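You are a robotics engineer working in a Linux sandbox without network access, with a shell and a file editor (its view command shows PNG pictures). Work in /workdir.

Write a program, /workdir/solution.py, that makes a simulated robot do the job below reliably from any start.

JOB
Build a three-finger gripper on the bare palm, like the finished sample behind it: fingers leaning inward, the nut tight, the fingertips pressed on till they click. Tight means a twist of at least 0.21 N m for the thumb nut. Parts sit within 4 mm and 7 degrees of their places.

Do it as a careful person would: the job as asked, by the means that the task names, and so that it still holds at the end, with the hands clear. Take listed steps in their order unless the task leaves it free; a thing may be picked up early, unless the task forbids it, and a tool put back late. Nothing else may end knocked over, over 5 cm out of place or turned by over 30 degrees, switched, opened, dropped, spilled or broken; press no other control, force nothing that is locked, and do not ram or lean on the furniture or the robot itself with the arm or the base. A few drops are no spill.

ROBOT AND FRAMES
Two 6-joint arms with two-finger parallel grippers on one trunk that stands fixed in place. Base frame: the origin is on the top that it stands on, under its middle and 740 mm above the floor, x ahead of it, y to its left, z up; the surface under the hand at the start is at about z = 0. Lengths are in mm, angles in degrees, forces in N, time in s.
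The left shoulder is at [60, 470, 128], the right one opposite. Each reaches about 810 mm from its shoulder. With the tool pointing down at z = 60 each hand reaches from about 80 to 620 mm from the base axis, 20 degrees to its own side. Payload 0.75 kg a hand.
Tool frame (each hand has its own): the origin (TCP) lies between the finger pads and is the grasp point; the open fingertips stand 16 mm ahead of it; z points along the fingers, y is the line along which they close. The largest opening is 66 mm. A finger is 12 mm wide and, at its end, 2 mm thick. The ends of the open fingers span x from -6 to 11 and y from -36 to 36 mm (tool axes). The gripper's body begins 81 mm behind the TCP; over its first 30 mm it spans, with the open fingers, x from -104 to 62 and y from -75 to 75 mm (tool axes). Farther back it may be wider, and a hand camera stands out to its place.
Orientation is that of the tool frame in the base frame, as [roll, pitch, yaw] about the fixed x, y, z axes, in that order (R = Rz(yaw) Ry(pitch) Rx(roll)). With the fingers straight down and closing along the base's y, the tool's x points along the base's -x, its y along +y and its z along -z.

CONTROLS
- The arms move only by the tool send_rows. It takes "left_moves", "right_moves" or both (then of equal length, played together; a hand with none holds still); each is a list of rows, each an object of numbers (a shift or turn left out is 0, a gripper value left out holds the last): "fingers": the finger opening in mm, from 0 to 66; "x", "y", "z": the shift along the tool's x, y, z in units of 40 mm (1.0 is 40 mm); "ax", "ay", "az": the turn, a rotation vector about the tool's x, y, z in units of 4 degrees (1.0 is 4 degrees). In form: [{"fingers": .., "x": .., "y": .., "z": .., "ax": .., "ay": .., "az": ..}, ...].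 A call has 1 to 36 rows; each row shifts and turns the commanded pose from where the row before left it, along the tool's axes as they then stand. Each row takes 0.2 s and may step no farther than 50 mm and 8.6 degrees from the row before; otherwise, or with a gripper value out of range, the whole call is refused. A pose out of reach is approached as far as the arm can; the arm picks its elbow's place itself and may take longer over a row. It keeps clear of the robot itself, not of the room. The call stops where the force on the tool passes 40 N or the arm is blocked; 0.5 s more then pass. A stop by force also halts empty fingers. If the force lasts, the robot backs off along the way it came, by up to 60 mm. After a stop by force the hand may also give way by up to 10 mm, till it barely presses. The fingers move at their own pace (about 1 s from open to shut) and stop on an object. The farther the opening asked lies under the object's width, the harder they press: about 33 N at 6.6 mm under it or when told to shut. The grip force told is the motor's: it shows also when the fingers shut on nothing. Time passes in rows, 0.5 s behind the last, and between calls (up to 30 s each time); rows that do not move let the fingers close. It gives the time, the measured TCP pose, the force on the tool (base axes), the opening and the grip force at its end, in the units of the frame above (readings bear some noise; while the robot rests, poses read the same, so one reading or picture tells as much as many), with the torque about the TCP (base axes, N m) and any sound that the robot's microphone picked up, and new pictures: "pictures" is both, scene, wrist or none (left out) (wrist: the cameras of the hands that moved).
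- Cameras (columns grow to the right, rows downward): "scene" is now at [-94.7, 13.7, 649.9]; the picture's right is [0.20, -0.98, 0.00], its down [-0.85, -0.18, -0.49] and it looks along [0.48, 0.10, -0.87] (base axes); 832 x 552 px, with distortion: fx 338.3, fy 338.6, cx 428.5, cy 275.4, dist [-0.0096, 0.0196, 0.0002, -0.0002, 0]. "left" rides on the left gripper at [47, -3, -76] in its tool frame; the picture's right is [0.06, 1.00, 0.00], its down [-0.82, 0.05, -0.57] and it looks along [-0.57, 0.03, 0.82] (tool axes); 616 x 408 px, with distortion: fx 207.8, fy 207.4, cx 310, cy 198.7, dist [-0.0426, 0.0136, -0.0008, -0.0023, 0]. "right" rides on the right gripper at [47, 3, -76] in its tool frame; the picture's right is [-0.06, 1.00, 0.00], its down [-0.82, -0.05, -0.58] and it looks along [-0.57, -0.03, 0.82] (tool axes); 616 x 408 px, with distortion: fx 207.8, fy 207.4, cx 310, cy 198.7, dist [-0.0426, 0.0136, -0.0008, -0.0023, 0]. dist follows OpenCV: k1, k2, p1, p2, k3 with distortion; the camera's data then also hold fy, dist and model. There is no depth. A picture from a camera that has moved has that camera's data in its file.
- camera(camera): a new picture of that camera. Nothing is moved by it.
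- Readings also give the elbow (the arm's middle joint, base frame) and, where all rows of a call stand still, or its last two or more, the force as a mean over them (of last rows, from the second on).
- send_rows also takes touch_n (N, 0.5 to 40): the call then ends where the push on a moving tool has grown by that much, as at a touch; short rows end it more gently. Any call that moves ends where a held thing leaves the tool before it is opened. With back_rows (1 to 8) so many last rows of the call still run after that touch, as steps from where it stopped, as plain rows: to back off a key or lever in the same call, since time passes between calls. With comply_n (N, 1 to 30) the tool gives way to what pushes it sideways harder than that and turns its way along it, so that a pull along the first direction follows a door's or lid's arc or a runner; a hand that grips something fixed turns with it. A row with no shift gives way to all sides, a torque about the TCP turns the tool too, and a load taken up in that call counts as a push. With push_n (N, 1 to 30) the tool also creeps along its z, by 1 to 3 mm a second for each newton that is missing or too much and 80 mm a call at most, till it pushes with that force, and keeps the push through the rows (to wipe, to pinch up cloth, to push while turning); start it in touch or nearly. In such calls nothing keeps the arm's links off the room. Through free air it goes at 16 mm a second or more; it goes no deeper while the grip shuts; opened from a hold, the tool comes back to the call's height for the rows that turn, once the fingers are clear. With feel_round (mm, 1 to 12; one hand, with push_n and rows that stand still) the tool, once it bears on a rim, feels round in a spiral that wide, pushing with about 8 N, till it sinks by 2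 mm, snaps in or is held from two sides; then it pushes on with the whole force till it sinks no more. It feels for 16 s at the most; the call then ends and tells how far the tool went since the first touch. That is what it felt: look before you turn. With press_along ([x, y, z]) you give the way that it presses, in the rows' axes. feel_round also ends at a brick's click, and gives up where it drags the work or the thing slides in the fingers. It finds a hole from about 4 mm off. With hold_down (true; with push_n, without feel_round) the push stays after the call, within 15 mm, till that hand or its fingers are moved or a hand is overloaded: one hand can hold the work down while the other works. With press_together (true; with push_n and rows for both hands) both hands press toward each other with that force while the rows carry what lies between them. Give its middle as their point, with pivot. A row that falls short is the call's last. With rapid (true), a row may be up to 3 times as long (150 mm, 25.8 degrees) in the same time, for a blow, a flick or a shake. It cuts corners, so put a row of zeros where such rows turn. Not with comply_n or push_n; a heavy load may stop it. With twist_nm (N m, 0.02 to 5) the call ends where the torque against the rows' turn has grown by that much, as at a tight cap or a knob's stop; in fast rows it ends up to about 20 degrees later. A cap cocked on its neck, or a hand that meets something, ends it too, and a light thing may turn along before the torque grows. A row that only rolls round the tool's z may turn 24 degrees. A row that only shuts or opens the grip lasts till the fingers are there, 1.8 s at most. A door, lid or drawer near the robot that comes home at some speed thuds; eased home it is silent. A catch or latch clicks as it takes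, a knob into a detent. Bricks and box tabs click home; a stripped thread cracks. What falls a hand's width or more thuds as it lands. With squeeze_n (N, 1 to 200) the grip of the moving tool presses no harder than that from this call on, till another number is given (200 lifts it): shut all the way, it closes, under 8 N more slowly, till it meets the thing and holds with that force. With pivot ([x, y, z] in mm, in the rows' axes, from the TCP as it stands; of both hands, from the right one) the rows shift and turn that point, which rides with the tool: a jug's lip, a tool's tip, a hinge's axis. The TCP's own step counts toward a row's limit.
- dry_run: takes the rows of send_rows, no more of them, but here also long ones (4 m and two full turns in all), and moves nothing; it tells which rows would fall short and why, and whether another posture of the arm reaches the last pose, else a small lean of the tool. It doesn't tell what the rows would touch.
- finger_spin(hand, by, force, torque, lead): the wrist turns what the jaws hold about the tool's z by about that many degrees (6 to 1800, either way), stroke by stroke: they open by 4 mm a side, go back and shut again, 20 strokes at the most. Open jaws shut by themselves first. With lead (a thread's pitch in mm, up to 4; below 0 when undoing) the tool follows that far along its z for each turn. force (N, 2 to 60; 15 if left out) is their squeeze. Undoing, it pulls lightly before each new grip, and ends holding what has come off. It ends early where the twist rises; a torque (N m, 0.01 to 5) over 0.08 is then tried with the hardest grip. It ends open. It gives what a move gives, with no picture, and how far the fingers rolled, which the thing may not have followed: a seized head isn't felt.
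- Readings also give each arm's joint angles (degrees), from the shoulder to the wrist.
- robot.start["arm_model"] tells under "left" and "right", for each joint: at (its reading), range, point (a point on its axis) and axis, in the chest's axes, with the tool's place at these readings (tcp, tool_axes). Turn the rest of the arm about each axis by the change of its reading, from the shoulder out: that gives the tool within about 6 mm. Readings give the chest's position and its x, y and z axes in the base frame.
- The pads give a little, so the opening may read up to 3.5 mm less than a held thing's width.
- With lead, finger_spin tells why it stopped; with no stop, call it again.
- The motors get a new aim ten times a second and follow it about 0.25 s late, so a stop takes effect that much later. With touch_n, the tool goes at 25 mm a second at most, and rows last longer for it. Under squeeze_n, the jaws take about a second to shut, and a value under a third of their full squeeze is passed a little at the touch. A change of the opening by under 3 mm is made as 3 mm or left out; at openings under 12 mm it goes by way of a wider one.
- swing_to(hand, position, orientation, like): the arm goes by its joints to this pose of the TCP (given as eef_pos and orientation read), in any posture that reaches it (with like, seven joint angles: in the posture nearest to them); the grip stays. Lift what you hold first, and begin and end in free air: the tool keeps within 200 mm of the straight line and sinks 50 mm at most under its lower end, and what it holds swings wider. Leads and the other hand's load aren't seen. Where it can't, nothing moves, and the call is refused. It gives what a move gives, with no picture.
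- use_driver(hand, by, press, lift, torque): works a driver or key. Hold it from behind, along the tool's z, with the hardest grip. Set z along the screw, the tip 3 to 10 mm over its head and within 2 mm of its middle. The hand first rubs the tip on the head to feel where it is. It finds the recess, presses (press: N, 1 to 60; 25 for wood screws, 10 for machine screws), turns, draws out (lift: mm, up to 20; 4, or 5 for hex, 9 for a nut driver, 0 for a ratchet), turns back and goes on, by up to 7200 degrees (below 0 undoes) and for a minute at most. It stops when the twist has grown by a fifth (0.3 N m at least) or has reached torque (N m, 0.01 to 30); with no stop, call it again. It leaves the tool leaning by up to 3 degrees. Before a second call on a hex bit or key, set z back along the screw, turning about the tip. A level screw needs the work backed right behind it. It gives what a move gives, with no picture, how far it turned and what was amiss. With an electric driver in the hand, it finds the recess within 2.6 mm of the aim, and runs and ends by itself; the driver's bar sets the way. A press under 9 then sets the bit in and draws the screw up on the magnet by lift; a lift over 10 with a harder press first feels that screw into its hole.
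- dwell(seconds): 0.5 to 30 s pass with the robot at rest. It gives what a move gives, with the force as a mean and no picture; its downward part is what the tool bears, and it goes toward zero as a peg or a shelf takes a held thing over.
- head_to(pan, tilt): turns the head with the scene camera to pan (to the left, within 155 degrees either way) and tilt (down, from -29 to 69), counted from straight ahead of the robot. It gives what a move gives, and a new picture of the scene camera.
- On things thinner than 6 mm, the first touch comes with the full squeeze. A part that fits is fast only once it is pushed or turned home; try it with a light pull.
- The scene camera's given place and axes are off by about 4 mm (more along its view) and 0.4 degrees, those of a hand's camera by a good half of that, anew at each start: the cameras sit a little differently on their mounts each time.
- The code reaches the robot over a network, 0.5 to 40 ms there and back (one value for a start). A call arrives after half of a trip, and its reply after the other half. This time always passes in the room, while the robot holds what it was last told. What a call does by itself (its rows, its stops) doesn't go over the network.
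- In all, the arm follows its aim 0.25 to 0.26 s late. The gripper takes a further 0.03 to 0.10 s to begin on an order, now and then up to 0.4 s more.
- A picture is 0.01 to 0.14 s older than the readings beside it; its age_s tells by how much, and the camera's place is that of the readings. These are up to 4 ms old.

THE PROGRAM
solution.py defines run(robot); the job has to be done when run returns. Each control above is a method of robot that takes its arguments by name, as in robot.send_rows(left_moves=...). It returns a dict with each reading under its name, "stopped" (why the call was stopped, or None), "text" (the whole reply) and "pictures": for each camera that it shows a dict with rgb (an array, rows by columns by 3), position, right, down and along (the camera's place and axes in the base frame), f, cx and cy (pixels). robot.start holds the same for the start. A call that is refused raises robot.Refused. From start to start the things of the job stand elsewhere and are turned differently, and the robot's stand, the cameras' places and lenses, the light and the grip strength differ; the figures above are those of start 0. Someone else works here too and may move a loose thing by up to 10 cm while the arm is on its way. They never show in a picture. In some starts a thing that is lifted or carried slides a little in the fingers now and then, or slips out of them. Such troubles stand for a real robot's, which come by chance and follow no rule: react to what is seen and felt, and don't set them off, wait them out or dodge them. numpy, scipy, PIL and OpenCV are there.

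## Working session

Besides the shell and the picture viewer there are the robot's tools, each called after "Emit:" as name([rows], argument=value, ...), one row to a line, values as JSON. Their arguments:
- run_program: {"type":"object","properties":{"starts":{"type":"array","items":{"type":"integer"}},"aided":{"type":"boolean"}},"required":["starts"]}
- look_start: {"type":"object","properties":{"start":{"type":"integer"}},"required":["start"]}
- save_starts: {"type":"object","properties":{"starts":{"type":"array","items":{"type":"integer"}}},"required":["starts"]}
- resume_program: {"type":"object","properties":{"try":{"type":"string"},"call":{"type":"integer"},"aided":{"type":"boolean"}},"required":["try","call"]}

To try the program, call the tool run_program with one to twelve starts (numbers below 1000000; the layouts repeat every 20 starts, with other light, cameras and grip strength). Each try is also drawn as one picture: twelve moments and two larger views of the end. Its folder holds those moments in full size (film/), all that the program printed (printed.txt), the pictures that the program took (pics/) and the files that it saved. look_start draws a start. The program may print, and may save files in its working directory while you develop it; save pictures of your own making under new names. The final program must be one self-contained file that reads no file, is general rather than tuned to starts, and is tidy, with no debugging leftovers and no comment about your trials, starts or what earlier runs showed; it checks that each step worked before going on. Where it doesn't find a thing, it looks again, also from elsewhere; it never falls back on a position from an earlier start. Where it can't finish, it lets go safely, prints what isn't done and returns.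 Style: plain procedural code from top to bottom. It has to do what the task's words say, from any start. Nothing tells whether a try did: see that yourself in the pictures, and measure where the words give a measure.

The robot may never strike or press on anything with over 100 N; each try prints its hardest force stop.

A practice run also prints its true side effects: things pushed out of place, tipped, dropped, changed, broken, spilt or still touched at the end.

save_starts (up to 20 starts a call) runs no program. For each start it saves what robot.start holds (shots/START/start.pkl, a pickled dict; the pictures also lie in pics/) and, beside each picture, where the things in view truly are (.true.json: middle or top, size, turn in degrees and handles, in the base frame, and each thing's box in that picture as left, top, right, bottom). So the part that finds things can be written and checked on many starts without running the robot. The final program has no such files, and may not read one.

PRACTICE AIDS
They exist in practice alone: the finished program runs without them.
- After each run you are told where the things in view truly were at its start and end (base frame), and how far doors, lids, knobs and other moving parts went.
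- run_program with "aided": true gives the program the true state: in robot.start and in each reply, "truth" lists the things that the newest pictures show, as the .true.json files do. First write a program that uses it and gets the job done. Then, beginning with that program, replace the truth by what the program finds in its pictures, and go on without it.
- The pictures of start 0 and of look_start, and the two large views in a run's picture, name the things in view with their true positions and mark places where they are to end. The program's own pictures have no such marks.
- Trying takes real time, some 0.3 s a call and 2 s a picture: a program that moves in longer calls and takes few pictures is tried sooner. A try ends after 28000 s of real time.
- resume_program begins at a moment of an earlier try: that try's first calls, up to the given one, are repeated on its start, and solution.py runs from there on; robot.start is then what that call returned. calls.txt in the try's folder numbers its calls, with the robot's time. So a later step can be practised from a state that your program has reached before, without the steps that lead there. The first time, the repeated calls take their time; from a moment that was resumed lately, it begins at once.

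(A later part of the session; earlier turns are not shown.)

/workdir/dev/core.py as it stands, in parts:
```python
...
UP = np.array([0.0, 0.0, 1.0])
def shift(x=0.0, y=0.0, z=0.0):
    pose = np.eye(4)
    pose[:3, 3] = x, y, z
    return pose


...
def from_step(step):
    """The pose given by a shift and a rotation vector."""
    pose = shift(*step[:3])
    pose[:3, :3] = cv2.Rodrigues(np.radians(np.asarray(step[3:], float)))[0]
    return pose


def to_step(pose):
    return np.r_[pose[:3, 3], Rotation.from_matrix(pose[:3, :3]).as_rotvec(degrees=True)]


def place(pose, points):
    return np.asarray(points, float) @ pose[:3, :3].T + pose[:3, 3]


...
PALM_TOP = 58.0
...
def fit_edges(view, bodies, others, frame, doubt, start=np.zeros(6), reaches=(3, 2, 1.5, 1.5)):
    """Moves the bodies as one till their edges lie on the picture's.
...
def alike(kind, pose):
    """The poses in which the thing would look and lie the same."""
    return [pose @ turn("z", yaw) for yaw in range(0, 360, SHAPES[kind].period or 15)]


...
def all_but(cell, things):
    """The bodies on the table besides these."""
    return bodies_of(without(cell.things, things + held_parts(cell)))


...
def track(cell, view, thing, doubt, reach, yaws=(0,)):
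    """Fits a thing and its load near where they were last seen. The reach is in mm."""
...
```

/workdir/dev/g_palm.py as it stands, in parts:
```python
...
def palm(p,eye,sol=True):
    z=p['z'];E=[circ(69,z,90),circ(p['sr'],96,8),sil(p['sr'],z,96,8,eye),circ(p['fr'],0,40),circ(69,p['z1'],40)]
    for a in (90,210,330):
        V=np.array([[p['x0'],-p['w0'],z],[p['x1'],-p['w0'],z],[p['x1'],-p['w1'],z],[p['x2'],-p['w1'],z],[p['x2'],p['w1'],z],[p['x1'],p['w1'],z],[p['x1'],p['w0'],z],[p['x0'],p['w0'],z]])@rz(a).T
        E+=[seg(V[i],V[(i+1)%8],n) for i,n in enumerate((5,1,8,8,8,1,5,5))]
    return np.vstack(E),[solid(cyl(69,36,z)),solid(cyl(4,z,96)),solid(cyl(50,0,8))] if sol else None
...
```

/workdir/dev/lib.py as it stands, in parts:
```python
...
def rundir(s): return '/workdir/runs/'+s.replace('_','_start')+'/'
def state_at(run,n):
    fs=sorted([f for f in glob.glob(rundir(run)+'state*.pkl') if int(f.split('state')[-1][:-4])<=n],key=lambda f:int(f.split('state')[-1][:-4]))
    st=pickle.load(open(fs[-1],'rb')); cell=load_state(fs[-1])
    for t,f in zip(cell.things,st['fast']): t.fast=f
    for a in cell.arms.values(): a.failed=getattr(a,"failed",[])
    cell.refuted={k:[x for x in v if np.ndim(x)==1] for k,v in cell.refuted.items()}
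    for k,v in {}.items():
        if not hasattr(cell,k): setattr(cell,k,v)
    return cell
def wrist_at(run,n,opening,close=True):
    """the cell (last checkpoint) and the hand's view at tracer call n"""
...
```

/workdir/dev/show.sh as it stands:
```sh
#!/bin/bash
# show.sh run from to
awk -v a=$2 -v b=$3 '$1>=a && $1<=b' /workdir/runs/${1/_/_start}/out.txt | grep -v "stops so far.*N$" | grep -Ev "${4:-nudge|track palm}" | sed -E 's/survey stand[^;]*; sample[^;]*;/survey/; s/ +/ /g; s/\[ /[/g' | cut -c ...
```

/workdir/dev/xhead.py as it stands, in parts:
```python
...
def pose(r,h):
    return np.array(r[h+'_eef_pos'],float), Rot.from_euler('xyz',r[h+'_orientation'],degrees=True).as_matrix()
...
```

Emit:
run_program(starts=[217,218,219,220,221,222,223,224,225,226,234,235])

```text
start 217: the program ran to its end; ended at 1018 s after 601 calls; force stops 0; side effects: none; picture: runs/037_start217/film.png
truly, at the start (base frame, mm): gripper palm middle [269.0, -121.0, 48.0], turned -65.0 degrees; clamp plate middle [294.0, 171.0, 11.0], turned -63.0 degrees; knuckle middle [256.0, 61.0, 19.0], turned -59.0 degrees; gripper finger middle [393.0, -257.0, 55.0], turned -94.0 degrees; knuckle middle [421.0, -6.0, 19.0], turned -144.0 degrees; gripper finger middle [390.0, -312.0, 55.0], turned -94.0 degrees; knuckle middle [195.0, 20.0, 19.0], turned -115.0 degrees; gripper finger middle [386.0, -367.0, 55.0], turned -94.0 degrees; thumb nut middle [332.0, 36.0, 8.0], turned -25.0 degrees; rubber fingertip middle [323.0, -243.0, 14.0], turned -65.0 degrees; rubber fingertip middle [316.0, -292.0, 14.0], turned -91.0 degrees; rubber fingertip middle [95.0, -325.0, 14.0], turned -72.0 degrees; finger holder middle [389.0, -316.0, 12.0], turned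 -94.0 degrees; calculator middle [590.0, 440.0, 10.0], turned -91.0 degrees; safety goggles middle [590.0, -640.0, 37.0], turned -77.0 degrees
truly, at the end (base frame, mm): gripper palm middle [184.0, -128.0, 48.0], turned -63.0 degrees; clamp plate middle [184.0, -128.0, 69.0], turned 104.0 degrees; knuckle middle [220.0, -109.0, 65.0], turned 27.0 degrees; gripper finger middle [146.0, -103.0, 115.0], turned 147.0 degrees; knuckle middle [150.0, -106.0, 65.0], turned 147.0 degrees; gripper finger middle [182.0, -172.0, 115.0], turned -93.0 degrees; knuckle middle [182.0, -168.0, 65.0], turned -93.0 degrees; gripper finger middle [224.0, -106.0, 115.0], turned 27.0 degrees; thumb nut middle [184.0, -128.0, 87.0], turned -28.0 degrees; rubber fingertip middle [153.0, -108.0, 168.0], turned -40.0 degrees; rubber fingertip middle [182.0, -163.0, 168.0], turned -31.0 degrees; rubber fingertip middle [216.0, -110.0, 168.0], turned -45.0 degrees; finger holder middle [388.0, -316.0, 12.0], turned -93.0 degrees; safety goggles middle [590.0, -640.0, 37.0], turned -77.0 degrees; calculator middle [590.0, 440.0, 10.0], turned -91.0 degrees
Trouble: the palm is not where it was seen
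Trouble: test drop of the knuckle
Trouble: test drop of the plate
Trouble: test drop of the finger
The gripper is built.

start 218: the program ran to its end; ended at 1850 s after 972 calls; force stops 3, the hardest at 40 N; side effects: none; picture: runs/037_start218/film.png
truly, at the start (base frame, mm): gripper palm middle [296.0, 60.0, 48.0], turned -80.0 degrees; clamp plate middle [343.0, 275.0, 11.0], turned 115.0 degrees; knuckle middle [117.0, 217.0, 19.0], turned 175.0 degrees; gripper finger middle [399.0, -83.0, 55.0], turned -88.0 degrees; knuckle middle [301.0, 361.0, 19.0], turned -38.0 degrees; gripper finger middle [400.0, -138.0, 55.0], turned -88.0 degrees; knuckle middle [161.0, 61.0, 19.0], turned 71.0 degrees; gripper finger middle [402.0, -193.0, 55.0], turned -88.0 degrees; thumb nut middle [379.0, 421.0, 8.0], turned -52.0 degrees; rubber fingertip middle [319.0, -72.0, 14.0], turned -124.0 degrees; rubber fingertip middle [328.0, -177.0, 14.0], turned -109.0 degrees; rubber fingertip middle [273.0, -63.0, 14.0], turned -62.0 degrees; finger holder middle [400.0, -142.0, 12.0], turned -88.0 degrees
truly, at the end (base frame, mm): gripper palm middle [296.0, 61.0, 48.0], turned -81.0 degrees; clamp plate middle [297.0, 60.0, 69.0], turned 64.0 degrees; knuckle middle [336.0, 68.0, 65.0], turned 9.0 degrees; gripper finger middle [341.0, 68.0, 115.0], turned 10.0 degrees; knuckle middle [282.0, 23.0, 65.0], turned -111.0 degrees; gripper finger middle [267.0, 95.0, 115.0], turned 129.0 degrees; knuckle middle [270.0, 92.0, 65.0], turned 129.0 degrees; gripper finger middle [280.0, 19.0, 115.0], turned -112.0 degrees; thumb nut middle [296.0, 61.0, 87.0], turned -40.0 degrees; rubber fingertip middle [332.0, 67.0, 168.0], turned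 -86.0 degrees; rubber fingertip middle [273.0, 89.0, 168.0], turned -145.0 degrees; rubber fingertip middle [283.0, 27.0, 168.0], turned -37.0 degrees; safety goggles middle [640.0, -440.0, 37.0], turned -77.0 degrees; finger holder middle [399.0, -143.0, 12.0], turned -87.0 degrees
Trouble: test drop of the plate
Trouble: test drop of the nut
Trouble: the left arm stopped in row 1 (left hand): the force on the tool passed its limit at 40 N (the readings are from after the stop); the commanded pose is now the measured one
Trouble: the left arm stopped in row 1 (left hand): the force on the tool passed its limit at 40 N (the readings are from after the stop); the commanded pose is now the measured one
Trouble: the left arm stopped in row 1 (left hand): the force on the tool passed its limit at 40 N (the readings are from after the stop); the commanded pose is now the measured one
Trouble: test drop of the finger
Trouble: test drop of the tip
Trouble: the tip has not stayed on its peg
Trouble: the tip is not where it was seen
Trouble: the tip is not where it was seen
Trouble: the tip had to be pushed clear
The gripper is built.

start 219: the program ran to its end; ended at 1798 s after 937 calls; force stops 1, the hardest at 40 N; side effects: none; picture: runs/037_start219/film.png
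truly, at the start (base frame, mm): gripper palm middle [357.0, 111.0, 48.0], turned -87.0 degrees; clamp plate middle [351.0, 313.0, 11.0], turned 38.0 degrees; knuckle middle [127.0, 258.0, 19.0], turned 140.0 degrees; gripper finger middle [349.0, -76.0, 55.0], turned -62.0 degrees; knuckle middle [445.0, 268.0, 19.0], turned -67.0 degrees; gripper finger middle [375.0, -125.0, 55.0], turned -62.0 degrees; knuckle middle [217.0, 116.0, 19.0], turned 95.0 degrees; gripper finger middle [400.0, -174.0, 55.0], turned -62.0 degrees; thumb nut middle [278.0, 414.0, 8.0], turned -7.0 degrees; rubber fingertip middle [209.0, -33.0, 14.0], turned -72.0 degrees; rubber fingertip middle [192.0, -118.0, 14.0], turned -42.0 degrees; rubber fingertip middle [276.0, -213.0, 14.0], turned -105.0 degrees; finger holder middle [376.0, -128.0, 12.0], turned -62.0 degrees
truly, at the end (base frame, mm): gripper palm middle [354.0, 112.0, 48.0], turned -89.0 degrees; clamp plate middle [354.0, 111.0, 69.0], turned 39.0 degrees; knuckle middle [335.0, 77.0, 65.0], turned -120.0 degrees; gripper finger middle [399.0, 113.0, 115.0], turned 0.0 degrees; knuckle middle [394.0, 113.0, 65.0], turned 0.0 degrees; gripper finger middle [331.0, 150.0, 115.0], turned 121.0 degrees; knuckle middle [333.0, 146.0, 65.0], turned 121.0 degrees; gripper finger middle [333.0, 73.0, 115.0], turned -122.0 degrees; thumb nut middle [354.0, 112.0, 87.0], turned 62.0 degrees; rubber fingertip middle [50.0, -17.0, 14.0], turned -64.0 degrees; rubber fingertip middle [337.0, 80.0, 168.0], turned -16.0 degrees; rubber fingertip middle [335.0, 144.0, 168.0], turned -80.0 degrees; safety goggles middle [665.0, -434.0, 37.0], turned -77.0 degrees; finger holder middle [374.0, -130.0, 12.0], turned -62.0 degrees
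Trouble: test drop of the knuckle
Trouble: test drop of the nut
Trouble: the left arm stopped in row 1 (left hand): the force on the tool passed its limit at 40 N (the readings are from after the stop); the commanded pose is now the measured one
Trouble: the nut had to be pushed clear
Trouble: test drop of the finger
Trouble: test drop of the tip
Trouble: the tip is not where it was seen
Trouble: the tip is not where it was seen
Trouble: the tip is not where it was seen
Trouble: the tip is not where it was seen
Trouble: the tip is not where it was seen
Trouble: the tip is not where it was seen
Trouble: the tip is not where it was seen
Trouble: the tip is not where it was seen
Trouble: the tip is not where it was seen
Trouble: the tip is not where it was seen
Trouble: the tip is not where it was seen
Trouble: the tip is not where it was seen
Trouble: the tip is not where it was seen
Trouble: the tip is not where it was seen
Trouble: the tip is not where it was seen
Not done: tip (2 of 3 done)

start 220: the program ran to its end; ended at 1175 s after 677 calls; force stops 0; side effects: none; picture: runs/037_start220/film.png
truly, at the start (base frame, mm): gripper palm middle [280.0, -63.0, 48.0], turned -68.0 degrees; clamp plate middle [207.0, 264.0, 11.0], turned 74.0 degrees; knuckle middle [124.0, 85.0, 19.0], turned -113.0 degrees; gripper finger middle [452.0, -229.0, 55.0], turned -67.0 degrees; knuckle middle [424.0, -93.0, 19.0], turned -142.0 degrees; gripper finger middle [474.0, -280.0, 55.0], turned -67.0 degrees; knuckle middle [437.0, 77.0, 19.0], turned -81.0 degrees; gripper finger middle [496.0, -330.0, 55.0], turned -67.0 degrees; thumb nut middle [348.0, 185.0, 8.0], turned -125.0 degrees; rubber fingertip middle [330.0, -201.0, 14.0],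 turned -76.0 degrees; rubber fingertip middle [319.0, -298.0, 14.0], turned 113.0 degrees; rubber fingertip middle [190.0, -228.0, 14.0], turned -124.0 degrees; finger holder middle [475.0, -283.0, 12.0], turned -67.0 degrees
truly, at the end (base frame, mm): gripper palm middle [280.0, -64.0, 48.0], turned -69.0 degrees; clamp plate middle [280.0, -64.0, 69.0], turned 128.0 degrees; knuckle middle [318.0, -50.0, 65.0], turned 21.0 degrees; gripper finger middle [274.0, -108.0, 115.0], turned -99.0 degrees; knuckle middle [274.0, -103.0, 65.0], turned -99.0 degrees; gripper finger middle [245.0, -35.0, 115.0], turned 141.0 degrees; knuckle middle [249.0, -39.0, 65.0], turned 141.0 degrees; gripper finger middle [322.0, -48.0, 115.0], turned 22.0 degrees; thumb nut middle [280.0, -64.0, 87.0], turned -161.0 degrees; rubber fingertip middle [275.0, -99.0, 168.0], turned -39.0 degrees; rubber fingertip middle [252.0, -41.0, 168.0], turned 149.0 degrees; rubber fingertip middle [314.0, -51.0, 168.0], turned -119.0 degrees; finger holder middle [475.0, -283.0, 12.0], turned -68.0 degrees; safety goggles middle [640.0, -590.0, 37.0], turned -77.0 degrees; calculator middle [640.0, 490.0, 10.0], turned -91.0 degrees
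Trouble: test drop of the knuckle
Trouble: the right arm falls short of its aim
Trouble: the right arm falls short of its aim
Trouble: test drop of the nut
Trouble: test drop of the finger
Trouble: test drop of the tip
The gripper is built.

start 221: the program ran to its end; ended at 978 s after 619 calls; force stops 0; side effects: none; picture: runs/037_start221/film.png
truly, at the start (base frame, mm): gripper palm middle [241.0, -92.0, 48.0], turned 120.0 degrees; clamp plate middle [455.0, -58.0, 11.0], turned -71.0 degrees; knuckle middle [344.0, 163.0, 19.0], turned -106.0 degrees; gripper finger middle [334.0, -241.0, 55.0], turned -69.0 degrees; knuckle middle [433.0, 30.0, 19.0], turned 96.0 degrees; gripper finger middle [354.0, -293.0, 55.0], turned -69.0 degrees; knuckle middle [91.0, 102.0, 19.0], turned 15.0 degrees; gripper finger middle [373.0, -344.0, 55.0], turned -69.0 degrees; thumb nut middle [396.0, 144.0, 8.0], turned -7.0 degrees; rubber fingertip middle [176.0, -236.0, 14.0], turned -77.0 degrees; rubber fingertip middle [196.0, -346.0, 14.0], turned -103.0 degrees; rubber fingertip middle [133.0, -321.0, 14.0], turned -84.0 degrees; finger holder middle [355.0, -296.0, 12.0], turned -69.0 degrees; safety goggles middle [640.0, -640.0, 37.0], turned -77.0 degrees
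truly, at the end (base frame, mm): gripper palm middle [239.0, -94.0, 48.0], turned 122.0 degrees; clamp plate middle [239.0, -93.0, 69.0], turned -57.0 degrees; knuckle middle [205.0, -114.0, 65.0], turned -148.0 degrees; gripper finger middle [239.0, -49.0, 115.0], turned 92.0 degrees; knuckle middle [239.0, -53.0, 65.0], turned 92.0 degrees; gripper finger middle [201.0, -117.0, 115.0], turned -148.0 degrees; knuckle middle [275.0, -113.0, 65.0], turned -28.0 degrees; gripper finger middle [279.0, -115.0, 115.0], turned -29.0 degrees; thumb nut middle [239.0, -94.0, 87.0], turned -50.0 degrees; rubber fingertip middle [239.0, -57.0, 168.0], turned -29.0 degrees; rubber fingertip middle [272.0, -111.0, 168.0], turned -86.0 degrees; rubber fingertip middle [208.0, -112.0, 168.0], turned -114.0 degrees; finger holder middle [354.0, -296.0, 12.0], turned -70.0 degrees; safety goggles middle [640.0, -640.0, 37.0], turned -77.0 degrees
Trouble: test drop of the finger
Trouble: test drop of the tip
The gripper is built.

start 222: the program ran to its end; ended at 2090 s after 1002 calls; force stops 0; side effects: grip tip on the floor; picture: runs/037_start222/film.png
truly, at the start (base frame, mm): gripper palm middle [269.0, -64.0, 48.0], turned -94.0 degrees; clamp plate middle [436.0, 101.0, 11.0], turned 141.0 degrees; knuckle middle [429.0, 182.0, 19.0], turned -47.0 degrees; gripper finger middle [489.0, -68.0, 55.0], turned -87.0 degrees; knuckle middle [388.0, 9.0, 19.0], turned -123.0 degrees; gripper finger middle [492.0, -123.0, 55.0], turned -87.0 degrees; knuckle middle [268.0, 321.0, 19.0], turned -96.0 degrees; gripper finger middle [495.0, -178.0, 55.0], turned -87.0 degrees; thumb nut middle [329.0, 127.0, 8.0], turned -44.0 degrees; rubber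 fingertip middle [134.0, -132.0, 14.0], turned 37.0 degrees; rubber fingertip middle [201.0, -240.0, 14.0], turned 15.0 degrees; rubber fingertip middle [137.0, -274.0, 14.0], turned -90.0 degrees; finger holder middle [492.0, -127.0, 12.0], turned -87.0 degrees
truly, at the end (base frame, mm): gripper palm middle [214.0, -90.0, 48.0], turned -97.0 degrees; clamp plate middle [213.0, -90.0, 69.0], turned 103.0 degrees; knuckle middle [254.0, -95.0, 65.0], turned -7.0 degrees; gripper finger middle [197.0, -49.0, 115.0], turned 114.0 degrees; knuckle middle [190.0, -122.0, 65.0], turned -127.0 degrees; gripper finger middle [187.0, -125.0, 115.0], turned -127.0 degrees; knuckle middle [198.0, -53.0, 65.0], turned 113.0 degrees; gripper finger middle [259.0, -95.0, 115.0], turned -7.0 degrees; thumb nut middle [214.0, -90.0, 87.0], turned -114.0 degrees; rubber fingertip middle [250.0, -95.0, 168.0], turned 20.0 degrees; rubber fingertip middle [192.0, -118.0, 168.0], turned -98.0 degrees; safety goggles middle [640.0, -540.0, 37.0], turned -77.0 degrees
Trouble: the palm is not where it was seen
Trouble: test drop of the knuckle
Trouble: test drop of the finger
Trouble: test drop of the tip
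Trouble: the tip is not where it was seen
Trouble: the tip is not where it was seen
Trouble: the tip is not where it was seen
Trouble: the tip is not where it was seen
Trouble: the tip is not where it was seen
Trouble: the tip is not where it was seen
Trouble: the tip is not where it was seen
Trouble: no loose tip is in sight
Trouble: the tip is not where it was seen
Trouble: the right arm has no clear way
Trouble: the tip is not where it was seen
Trouble: the tip is not where it was seen
Trouble: the tip is not where it was seen
Trouble: the tip is not where it was seen
Trouble: the tip is not where it was seen
Trouble: the tip is not where it was seen
Trouble: the tip is not where it was seen
Not done: tip (2 of 3 done)

start 223: the program ran to its end; ended at 991 s after 593 calls; force stops 0; side effects: none; picture: runs/037_start223/film.png
truly, at the start (base frame, mm): gripper palm middle [278.0, -44.0, 48.0], turned 151.0 degrees; clamp plate middle [305.0, 119.0, 11.0], turned -151.0 degrees; knuckle middle [432.0, 97.0, 19.0], turned 28.0 degrees; gripper finger middle [390.0, -191.0, 55.0], turned -76.0 degrees; knuckle middle [444.0, 19.0, 19.0], turned 25.0 degrees; gripper finger middle [403.0, -245.0, 55.0], turned -76.0 degrees; knuckle middle [341.0, 335.0, 19.0], turned -72.0 degrees; gripper finger middle [416.0, -298.0, 55.0], turned -76.0 degrees; thumb nut middle [213.0, 122.0, 8.0], turned 84.0 degrees; rubber fingertip middle [142.0, -103.0, 14.0], turned -67.0 degrees; rubber fingertip middle [274.0, -207.0, 14.0], turned -107.0 degrees; rubber fingertip middle [104.0, -301.0, 14.0], turned -65.0 degrees; finger holder middle [404.0, -248.0, 12.0], turned -76.0 degrees
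truly, at the end (base frame, mm): gripper palm middle [277.0, -45.0, 48.0], turned 151.0 degrees; clamp plate middle [277.0, -45.0, 69.0], turned -165.0 degrees; knuckle middle [257.0, -10.0, 65.0], turned 121.0 degrees; gripper finger middle [256.0, -85.0, 115.0], turned -119.0 degrees; knuckle middle [318.0, -44.0, 65.0], turned 1.0 degrees; gripper finger middle [322.0, -44.0, 115.0], turned 1.0 degrees; knuckle middle [258.0, -80.0, 65.0], turned -119.0 degrees; gripper finger middle [254.0, -6.0, 115.0], turned 122.0 degrees; thumb nut middle [277.0, -45.0, 87.0], turned 55.0 degrees; rubber fingertip middle [259.0, -13.0, 168.0], turned -137.0 degrees; rubber fingertip middle [260.0, -77.0, 168.0], turned -92.0 degrees; rubber fingertip middle [314.0, -44.0, 168.0], turned -64.0 degrees; safety goggles middle [590.0, -540.0, 37.0], turned -77.0 degrees; finger holder middle [403.0, -248.0, 12.0], turned -76.0 degrees; calculator middle [590.0, 540.0, 10.0], turned -91.0 degrees
Trouble: test drop of the knuckle
Trouble: test drop of the nut
Trouble: test drop of the tip
The gripper is built.

start 224: the program ran to its end; ended at 964 s after 571 calls; force stops 0; side effects: none; picture: runs/037_start224/film.png
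truly, at the start (base frame, mm): gripper palm middle [162.0, -58.0, 48.0], turned -171.0 degrees; clamp plate middle [387.0, -45.0, 11.0], turned 26.0 degrees; knuckle middle [298.0, -136.0, 19.0], turned -172.0 degrees; gripper finger middle [363.0, -229.0, 55.0], turned -112.0 degrees; knuckle middle [118.0, 220.0, 19.0], turned 83.0 degrees; gripper finger middle [342.0, -280.0, 55.0], turned -112.0 degrees; knuckle middle [357.0, 229.0, 19.0], turned -2.0 degrees; gripper finger middle [321.0, -331.0, 55.0], turned -112.0 degrees; thumb nut middle [264.0, 116.0, 8.0], turned -85.0 degrees; rubber fingertip middle [32.0, -103.0, 14.0], turned -10.0 degrees; rubber fingertip middle [100.0, -181.0, 14.0], turned -1.0 degrees; rubber fingertip middle [90.0, -241.0, 14.0], turned -127.0 degrees; finger holder middle [341.0, -283.0, 12.0], turned -112.0 degrees
truly, at the end (base frame, mm): gripper palm middle [163.0, -60.0, 48.0], turned -174.0 degrees; clamp plate middle [163.0, -60.0, 69.0], turned 51.0 degrees; knuckle middle [126.0, -43.0, 65.0], turned 156.0 degrees; gripper finger middle [168.0, -105.0, 115.0], turned -84.0 degrees; knuckle middle [167.0, -100.0, 65.0], turned -84.0 degrees; gripper finger middle [122.0, -41.0, 115.0], turned 156.0 degrees; knuckle middle [195.0, -36.0, 65.0], turned 36.0 degrees; gripper finger middle [199.0, -33.0, 115.0], turned 36.0 degrees; thumb nut middle [163.0, -60.0, 87.0], turned 52.0 degrees; rubber fingertip middle [192.0, -38.0, 168.0], turned 71.0 degrees; rubber fingertip middle [129.0, -45.0, 168.0], turned 5.0 degrees; rubber fingertip middle [167.0, -97.0, 168.0], turned -105.0 degrees; finger holder middle [339.0, -285.0, 12.0], turned -112.0 degrees; safety goggles middle [540.0, -590.0, 37.0], turned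 -77.0 degrees; calculator middle [540.0, 490.0, 10.0], turned -91.0 degrees
Trouble: test drop of the knuckle
Trouble: test drop of the nut
Trouble: the nut does not sit in its seat
The gripper is built.

start 225: the program ran to its end; ended at 400 s after 172 calls; force stops 0; side effects: none; picture: runs/037_start225/film.png
truly, at the start (base frame, mm): gripper palm middle [349.0, -89.0, 48.0], turned -71.0 degrees; clamp plate middle [391.0, 120.0, 11.0], turned 6.0 degrees; knuckle middle [432.0, 230.0, 19.0], turned -119.0 degrees; gripper finger middle [378.0, -247.0, 55.0], turned -88.0 degrees; knuckle middle [245.0, 48.0, 19.0], turned 120.0 degrees; gripper finger middle [381.0, -302.0, 55.0], turned -88.0 degrees; knuckle middle [496.0, 236.0, 19.0], turned 135.0 degrees; gripper finger middle [383.0, -357.0, 55.0], turned -88.0 degrees; thumb nut middle [465.0, 160.0, 8.0], turned -75.0 degrees; rubber fingertip middle [156.0, -156.0, 14.0], turned -112.0 degrees; rubber fingertip middle [147.0, -215.0, 14.0], turned 132.0 degrees; rubber fingertip middle [154.0, -301.0, 14.0], turned -78.0 degrees; finger holder middle [381.0, -305.0, 12.0], turned -88.0 degrees; safety goggles middle [640.0, -590.0, 37.0], turned -77.0 degrees
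truly, at the end (base frame, mm): gripper palm middle [349.0, -89.0, 48.0], turned -71.0 degrees; clamp plate middle [391.0, 120.0, 11.0], turned 6.0 degrees; knuckle middle [432.0, 230.0, 19.0], turned -119.0 degrees; gripper finger middle [378.0, -247.0, 55.0], turned -88.0 degrees; knuckle middle [245.0, 48.0, 19.0], turned 120.0 degrees; gripper finger middle [381.0, -302.0, 55.0], turned -88.0 degrees; knuckle middle [496.0, 236.0, 19.0], turned 135.0 degrees; gripper finger middle [383.0, -357.0, 55.0], turned -88.0 degrees; thumb nut middle [465.0, 160.0, 8.0], turned -75.0 degrees; rubber fingertip middle [156.0, -156.0, 14.0], turned -112.0 degrees; rubber fingertip middle [147.0, -215.0, 14.0], turned 132.0 degrees; rubber fingertip middle [154.0, -301.0, 14.0], turned -78.0 degrees; finger holder middle [381.0, -305.0, 12.0], turned -88.0 degrees; safety goggles middle [640.0, -590.0, 37.0], turned -77.0 degrees; calculator middle [640.0, 490.0, 10.0], turned -91.0 degrees
Trouble: the palm is not where it was seen
Trouble: the palm is not where it was seen
Trouble: the palm is not where it was seen
Trouble: the palm is not where it was seen
Trouble: the palm is not where it was seen
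Trouble: the palm is not where it was seen
Trouble: the palm is not where it was seen
Trouble: the palm is not where it was seen
Trouble: the palm is not where it was seen
Trouble: the palm is not where it was seen
Trouble: the palm is not where it was seen
Trouble: the palm is not where it was seen
Trouble: the palm is not where it was seen
Trouble: the palm is not where it was seen
Trouble: the palm is not where it was seen
Trouble: the palm is not where it was seen
Trouble: the palm is not where it was seen
Trouble: the palm is not where it was seen
Trouble: the palm is not where it was seen
Trouble: the palm is not where it was seen
Trouble: the palm is not where it was seen
Not done: knuckle (0 of 3 done), plate (0 of 1 done), nut (0 of 1 done), finger (0 of 3 done), tip (0 of 3 done)

start 226: the program ran to its end; ended at 1113 s after 604 calls; force stops 0; side effects: none; picture: runs/037_start226/film.png
truly, at the start (base frame, mm): gripper palm middle [166.0, -17.0, 48.0], turned -69.0 degrees; clamp plate middle [-103.0, 290.0, 11.0], turned 152.0 degrees; knuckle middle [38.0, -176.0, 19.0], turned -122.0 degrees; gripper finger middle [318.0, -156.0, 9.0], turned 70.0 degrees; knuckle middle [323.0, -38.0, 19.0], turned -147.0 degrees; gripper finger middle [285.0, -258.0, 55.0], turned -118.0 degrees; knuckle middle [315.0, 277.0, 19.0], turned -138.0 degrees; gripper finger middle [260.0, -307.0, 55.0], turned -118.0 degrees; thumb nut middle [81.0, 227.0, 8.0], turned -161.0 degrees; rubber fingertip middle [31.0, -104.0, 14.0], turned -125.0 degrees; rubber fingertip middle [105.0, -136.0, 14.0], turned 121.0 degrees; rubber fingertip middle [76.0, -255.0, 14.0], turned -35.0 degrees; finger holder middle [284.0, -261.0, 12.0],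 turned -118.0 degrees
truly, at the end (base frame, mm): gripper palm middle [166.0, -18.0, 48.0], turned -70.0 degrees; clamp plate middle [166.0, -18.0, 69.0], turned -143.0 degrees; knuckle middle [204.0, -3.0, 65.0], turned 20.0 degrees; gripper finger middle [158.0, -62.0, 115.0], turned -100.0 degrees; knuckle middle [159.0, -58.0, 65.0], turned -100.0 degrees; gripper finger middle [131.0, 11.0, 115.0], turned 140.0 degrees; knuckle middle [135.0, 8.0, 65.0], turned 140.0 degrees; gripper finger middle [208.0, -2.0, 115.0], turned 19.0 degrees; thumb nut middle [166.0, -18.0, 87.0], turned 170.0 degrees; rubber fingertip middle [137.0, 5.0, 168.0], turned -15.0 degrees; rubber fingertip middle [159.0, -54.0, 168.0], turned 109.0 degrees; rubber fingertip middle [200.0, -5.0, 168.0], turned -5.0 degrees; safety goggles middle [490.0, -540.0, 37.0], turned -77.0 degrees; finger holder middle [282.0, -263.0, 12.0], turned -118.0 degrees; calculator middle [490.0, 540.0, 10.0], turned -91.0 degrees
Trouble: test drop of the finger
Trouble: the finger is not where it was seen
Trouble: the finger is not where it was seen
Trouble: test drop of the tip
The gripper is built.

start 234: the program ran to its end; ended at 1367 s after 726 calls; force stops 0; side effects: none; picture: runs/037_start234/film.png
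truly, at the start (base frame, mm): gripper palm middle [293.0, 17.0, 48.0], turned -66.0 degrees; clamp plate middle [253.0, 284.0, 11.0], turned -88.0 degrees; knuckle middle [1.0, 185.0, 19.0], turned -78.0 degrees; gripper finger middle [320.0, -153.0, 55.0], turned -88.0 degrees; knuckle middle [355.0, 431.0, 19.0], turned -145.0 degrees; gripper finger middle [323.0, -208.0, 55.0], turned -88.0 degrees; knuckle middle [167.0, 34.0, 19.0], turned -100.0 degrees; gripper finger middle [325.0, -263.0, 55.0], turned -88.0 degrees; thumb nut middle [347.0, 226.0, 8.0], turned -86.0 degrees; rubber fingertip middle [201.0, -104.0, 14.0], turned -95.0 degrees; rubber fingertip middle [248.0, -172.0, 14.0], turned -21.0 degrees; rubber fingertip middle [108.0, -151.0, 14.0], turned -152.0 degrees; finger holder middle [323.0, -212.0, 12.0], turned -88.0 degrees
truly, at the end (base frame, mm): gripper palm middle [292.0, 19.0, 48.0], turned -69.0 degrees; clamp plate middle [292.0, 19.0, 69.0], turned -113.0 degrees; knuckle middle [330.0, 34.0, 65.0], turned 21.0 degrees; gripper finger middle [285.0, -25.0, 115.0], turned -100.0 degrees; knuckle middle [260.0, 44.0, 65.0], turned 141.0 degrees; gripper finger middle [334.0, 36.0, 115.0], turned 21.0 degrees; knuckle middle [286.0, -20.0, 65.0], turned -99.0 degrees; gripper finger middle [257.0, 47.0, 115.0], turned 140.0 degrees; thumb nut middle [292.0, 19.0, 87.0], turned -133.0 degrees; rubber fingertip middle [326.0, 33.0, 168.0], turned -42.0 degrees; rubber fingertip middle [287.0, -16.0, 168.0], turned -45.0 degrees; rubber fingertip middle [263.0, 42.0, 168.0], turned 138.0 degrees; safety goggles middle [590.0, -490.0, 37.0], turned -77.0 degrees; finger holder middle [320.0, -216.0, 12.0], turned -88.0 degrees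; calculator middle [590.0, 590.0, 10.0], turned -91.0 degrees
Trouble: the palm is not where it was seen
Trouble: the palm is not where it was seen
Trouble: the right arm stopped in row 11 (right hand): the held thing left the tool; the commanded pose is now the measured one
Trouble: test drop of the knuckle
Trouble: test drop of the finger
Trouble: test drop of the tip
Trouble: the tip is held upside down
The gripper is built.

start 235: the program ran to its end; ended at 1231 s after 680 calls; force stops 0; side effects: none; picture: runs/037_start235/film.png
truly, at the start (base frame, mm): gripper palm middle [296.0, -32.0, 48.0], turned 37.0 degrees; clamp plate middle [62.0, 98.0, 11.0], turned -130.0 degrees; knuckle middle [245.0, 304.0, 19.0], turned 127.0 degrees; gripper finger middle [347.0, -202.0, 55.0], turned -52.0 degrees; knuckle middle [144.0, 96.0, 19.0], turned -16.0 degrees; gripper finger middle [381.0, -245.0, 55.0], turned -52.0 degrees; knuckle middle [302.0, 297.0, 19.0], turned 72.0 degrees; gripper finger middle [415.0, -289.0, 55.0], turned -52.0 degrees; thumb nut middle [283.0, 204.0, 8.0], turned 62.0 degrees; rubber fingertip middle [123.0, -78.0, 14.0], turned -82.0 degrees; rubber fingertip middle [274.0, -176.0, 14.0], turned -84.0 degrees; rubber fingertip middle [182.0, -204.0, 14.0], turned 95.0 degrees; finger holder middle [383.0, -248.0, 12.0], turned -52.0 degrees
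truly, at the end (base frame, mm): gripper palm middle [296.0, -33.0, 48.0], turned 36.0 degrees; clamp plate middle [297.0, -33.0, 69.0], turned -157.0 degrees; knuckle middle [273.0, 0.0, 65.0], turned 126.0 degrees; gripper finger middle [278.0, -74.0, 115.0], turned -114.0 degrees; knuckle middle [337.0, -28.0, 65.0], turned 6.0 degrees; gripper finger middle [341.0, -28.0, 115.0], turned 6.0 degrees; knuckle middle [280.0, -69.0, 65.0], turned -114.0 degrees; gripper finger middle [270.0, 4.0, 115.0], turned 127.0 degrees; thumb nut middle [296.0, -33.0, 87.0], turned 32.0 degrees; rubber fingertip middle [333.0, -29.0, 168.0], turned -88.0 degrees; rubber fingertip middle [275.0, -3.0, 168.0], turned -137.0 degrees; rubber fingertip middle [282.0, -66.0, 168.0], turned 102.0 degrees; finger holder middle [383.0, -248.0, 12.0], turned -52.0 degrees; safety goggles middle [590.0, -540.0, 37.0], turned -77.0 degrees; calculator middle [590.0, 540.0, 10.0], turned -91.0 degrees
Trouble: test drop of the knuckle
Trouble: test drop of the nut
Trouble: test drop of the finger
Trouble: test drop of the tip
Trouble: the tip had to be pushed clear
The gripper is built.
```

```bash
cd /workdir; dev/show.sh 037_225 0 30 "xxx" 300 | head -30; ls runs/037_start225 | head -12;  H=400 python3 dev/pic.py 037_225:f008 037_225:f016 
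```

```text
 0 back_off
 5 survey palm 339 -82 20/0; plate 382 122 0/0; knuckle 234 58 120/0; knuckle 480 243 134/0; knuckle 419 224 -122/0; nut 453 162 0/0; holder 369 -290 92/0; finger* 370 -347 -86/0; finger* 366 -292 -86/0; finger* 362 -237 -86/0; tip 150 -148 -0/0; tip 147 -290 -0/0; tip 140 -206 -0/0
 5 calibrate
 8 mount [-0.75 1.54 2.53 0.08 0.07 -0.26] 1.0
 8 track palm share 0.53 amt 138 cover 0.85 [14.1 -17.45 5.63 -4.17 -6.54 -2.79]
 8 TROUBLE in calibrate : the palm is not where it was seen
 8 back_off
 13 survey palm 339 -82 20/0; plate 382 122 0/0; knuckle 234 58 120/0; knuckle 480 243 134/0; knuckle 419 224 -122/0; nut 453 162 0/0; holder 369 -290 92/0; finger* 370 -347 -86/0; finger* 366 -292 -86/0; finger* 362 -237 -86/0; tip 150 -148 -0/0; tip 147 -290 -0/0; tip 140 -206 -0/0
 13 calibrate
 16 mount [-0.74 1.55 2.53 0.08 0.06 -0.26] 1.0
 16 track palm share 0.50 amt 126 cover 0.81 [13.03 -18.52 6.45 -5.13 -6.5 -1.5 ]
 16 TROUBLE in calibrate : the palm is not where it was seen
 16 back_off
 21 survey palm 339 -82 20/0; plate 382 122 0/0; knuckle 234 58 120/0; knuckle 480 243 134/0; knuckle 419 224 -122/0; nut 453 162 0/0; holder 369 -290 92/0; finger* 370 -347 -86/0; finger* 366 -292 -86/0; finger* 362 -237 -86/0; tip 150 -148 -0/0; tip 147 -290 -0/0; tip 140 -206 -0/0
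 21 calibrate
 24 mount [-0.73 1.54 2.54 0.08 0.06 -0.26] 1.0
 24 track palm share 0.46 amt 113 cover 0.83 [12.84 -18.14 6.34 -5.16 -6.27 -1.54]
 24 TROUBLE in calibrate : the palm is not where it was seen
 24 back_off
 29 survey palm 339 -82 20/0; plate 382 122 0/0; knuckle 234 58 120/0; knuckle 480 243 134/0; knuckle 419 224 -122/0; nut 453 162 0/0; holder 369 -290 92/0; finger* 370 -347 -86/0; finger* 366 -292 -86/0; finger* 362 -237 -86/0; tip 150 -148 -0/0; tip 147 -290 -0/0; tip 140 -206 -0/0
 29 calibrate
calls.txt
f008_001_palm.jpg
f016_002_palm.jpg
f024_003_palm.jpg
f032_004_palm.jpg
f040_005_palm.jpg
f048_006_palm.jpg
f056_007_palm.jpg
f064_008_palm.jpg
f072_009_palm.jpg
f080_010_palm.jpg
f088_011_palm.jpg
```

View /tmp/m.png

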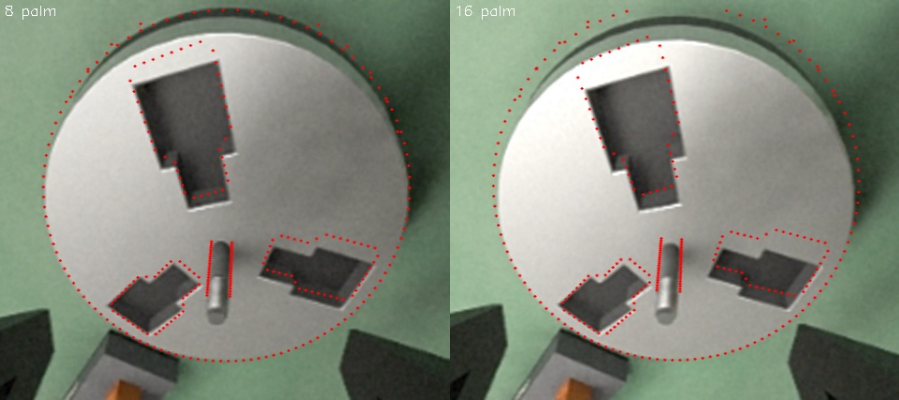

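```bash
cd /workdir/dev && export OMP_NUM_THREADS=1 OPENBLAS_NUM_THREADS=1 && grep -h "track palm" /workdir/runs/0[23]*/out.txt | awk '$1<=30' | awk '{print $5}' | sort -n | head -40 | tr '\n' ' '; echo; cat > t_sight.py <<'E'
from lib import *
rng=np.random.default_rng(0)
def base(cell,v): return track(cell, v, cell.palm, (20, 20, 20, 4, 4, 6), 50, range(-8, 9, 4))
def wide(cell,v,fit,reaches):
    b=[(cell.palm.shape,fit.pose)]
    f=fit_edges(v,b,all_but(cell,[cell.palm]),shift(*place(fit.pose,PALM_TOP*UP)),(20,20,20,5,5,6),reaches=reaches); f.pose=f.change@fit.pose
    return f
def multi(cell,v,fit):
    for reach in (10,16,24):
        if fit.share<0.8:
            fit=max(fit,wide(cell,v,fit,np.geomspace(reach,1.5,8)),key=lambda f:f.share)
    return fit
res=[]
runs=[f.split('/')[-2].replace('_start','_') for f in sorted(glob.glob('/workdir/runs/03[37]*/out.txt'))]
for run in runs:
    if run=='037_225': continue
    ns=[int(l.split()[0]) for l in open(rundir(run)+'out.txt') if l.split()[1]=='mount' and '[' in l]
    first=min(int(f.split('state')[-1][:-4]) for f in glob.glob(rundir(run)+'state*.pkl'))
    import lib
    for n in (ns[-10],ns[-5]) if len(ns)>=10 else (ns[0],):
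        sa=lib.state_at; lib.state_at=lambda r,m:sa(r,first)
        try: cell,arm,v=wrist_at(run,n,66)
        finally: lib.state_at=sa
        good=track(cell, v, cell.palm, (5,5,5,1,1,2), 10)
        if good.share<0.7: continue
        for k in range(3):
            cell.palm.pose=v.pose@from_step(rng.normal(size=6)*[13,13,13,4,4,4])@inv(v.pose)@good.pose
            t=time.time(); a=base(cell,v); b=multi(cell,v,a)
            e=lambda f:min(norm(to_step(inv(good.pose)@p)*[1,1,1,2,2,2]) for p in alike('palm',f.pose))
            res.append((a.share,e(a),b.share,e(b),good.share))
res=np.array(res)
print(len(res),'base ok',(res[:,1]<4).mean(),'multi ok',(res[:,3]<4).mean())
print('bad base with share>.55:',res[(res[:,1]>4)&(res[:,0]>0.55)].round(2).tolist())
print('bad multi:',res[res[:,3]>4].round(2).tolist())
print('good shares',np.sort(res[:,4])[::3][:10])
E
timeout 560 python3 t_sight.py
```

```text
0.09 0.13 0.16 0.17 0.28 0.30 0.42 0.46 0.50 0.53 0.53 0.53 0.55 0.58 0.60 0.63 0.65 0.66 0.66 0.66 0.66 0.66 0.67 0.68 0.68 0.69 0.69 0.69 0.70 0.70 0.70 0.71 0.71 0.72 0.72 0.72 0.72 0.72 0.73 0.73 
135 base ok 0.5333333333333333 multi ok 0.9259259259259259
bad base with share>.55: [[0.59, 14.03, 0.99, 0.02, 0.99], [0.75, 6.82, 0.99, 0.01, 0.99], [0.62, 15.99, 0.99, 0.09, 0.99], [0.6, 11.68, 0.99, 0.04, 0.99], [0.62, 14.07, 1.0, 0.03, 1.0], [0.57, 18.35, 0.99, 0.05, 0.99], [0.58, 13.33, 0.99, 0.01, 0.99], [0.58, 11.16, 0.99, 0.07, 1.0], [0.77, 4.97, 1.0, 0.05, 1.0], [0.59, 14.66, 0.99, 0.09, 1.0], [0.55, 12.59, 0.99, 0.07, 0.99], [0.64, 16.46, 0.98, 0.08, 0.99], [0.62, 4.3, 0.92, 0.02, 0.92], [0.55, 21.57, 0.92, 0.08, 0.92], [0.63, 7.6, 0.93, 0.13, 0.93], [0.57, 16.48, 0.97, 0.06, 0.96], [0.73, 5.05, 0.98, 0.02, 0.98], [0.79, 6.11, 0.99, 0.01, 0.99]]
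bad multi: [[0.27, 24.35, 0.47, 62.81, 0.95], [0.31, 26.44, 0.68, 8.68, 0.92], [0.13, 40.71, 0.4, 41.38, 0.98], [0.17, 25.97, 0.49, 67.58, 0.94], [0.13, 37.1, 0.49, 71.35, 0.94], [0.18, 21.1, 0.41, 18.9, 0.93], [0.18, 27.43, 0.38, 30.85, 0.93], [0.25, 37.01, 0.32, 33.78, 0.98], [0.21, 32.46, 0.51, 50.47, 1.0], [0.16, 27.66, 0.49, 58.17, 1.0]]
good shares [0.76 0.79 0.88 0.92 0.92 0.92 0.92 0.93 0.93 0.94]
```

```bash
cd /workdir/dev && export OMP_NUM_THREADS=1 OPENBLAS_NUM_THREADS=1 && python3 - <<'E'
s=open('t_sight.py').read()
i=s.index('def multi'); j=s.index('res=[]')
s=s[:i]+'''def multi(cell,v,fit):
    top=shift(*place(fit.pose,PALM_TOP*UP)); first=fit.pose; others=all_but(cell,[cell.palm])
    for yaw,reach in itertools.product((0,-15,15,-30,30),(12,24)):
        if fit.share<0.85:
            f=fit_edges(v,[(cell.palm.shape,first)],others,top,(20,20,20,5,5,20),[0,0,0,0,0,yaw],np.geomspace(reach,1.5,10)); f.pose=f.change@first
            fit=max(fit,f,key=lambda f:f.share)
    return fit
'''+s[j:]
open('t_sight.py','w').write(s)
E
timeout 560 python3 t_sight.py | grep -v "bad base"; for f in /workdir/runs/0[23]*/out.txt; do awk -v f=$f '$2=="mount" && $3 ~ /\[/ {m=1; next} m && $2=="track" {if ($5<0.75) print f, $1, $5, $7; m=0}' $f; done | grep -v start225 | sed 's/.*runs.//; s/.out.txt//' | tr '\n' ';' | cut -c1-1500
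```

```text
135 base ok 0.5333333333333333 multi ok 0.9481481481481482
bad multi: [[0.31, 26.44, 0.69, 8.56, 0.92], [0.13, 40.71, 0.41, 38.69, 0.98], [0.13, 37.1, 0.49, 70.07, 0.94], [0.18, 21.1, 0.37, 28.88, 0.93], [0.18, 27.43, 0.38, 54.56, 0.93], [0.25, 37.01, 0.37, 30.71, 0.98], [0.16, 27.66, 0.5, 60.98, 1.0]]
good shares [0.76 0.79 0.88 0.92 0.92 0.92 0.92 0.93 0.93 0.94]
020_start125 8 0.58 143;020_start125 12 0.70 188;020_start125 14 0.74 146;020_start125 26 0.65 156;020_start134 26 0.60 127;022_start130 26 0.66 151;022_start132 27 0.69 152;023_start149 12 0.74 175;023_start149 26 0.74 180;023_start150 20 0.42 82;024_start160 26 0.74 157;024_start162 12 0.69 175;024_start163 12 0.73 165;024_start169 26 0.72 177;025_start170 26 0.68 147;025_start172 11 0.70 180;025_start172 13 0.74 154;025_start175 12 0.17 38;025_start175 24 0.67 154;025_start175 26 0.74 162;025_start178 12 0.72 179;025_start179 24 0.73 186;025_start179 26 0.74 170;027_start179 24 0.73 183;027_start179 26 0.73 170;027_start189 10 0.53 124;027_start190 12 0.28 69;027_start194 12 0.72 187;027_start194 14 0.74 152;027_start194 26 0.66 135;033_start197 25 0.74 167;033_start197 27 0.63 131;033_start198 12 0.72 176;033_start198 24 0.72 161;033_start198 26 0.66 143;033_start199 8 0.16 28;033_start200 12 0.68 167;033_start200 14 0.71 145;033_start204 14 0.09 18;033_start205 8 0.69 172;033_start205 12 0.66 168;033_start205 14 0.73 152;036_start208 26 0.71 155;036_start212 9 0.55 134;036_start212 17 0.74 191;036_start214 12 0.66 165;037_start217 8 0.13 27;037_start222 12 0.30 72;037_start234 24 0.70 173;037_start234 26 0.53 112;037_start234 50 0.70 172;037_start234 52 0.54 115;037_start234 76 0.69 169;037_start234 78 0.62 130;
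```

```bash
cd /workdir && H=330 python3 dev/pic.py 037_234:f026 037_234:f024 037_234:f078 033_197:f027 036_212:f009 027_189:f010 020_134:f026 033_205:f008
```

```text
(no output)
```

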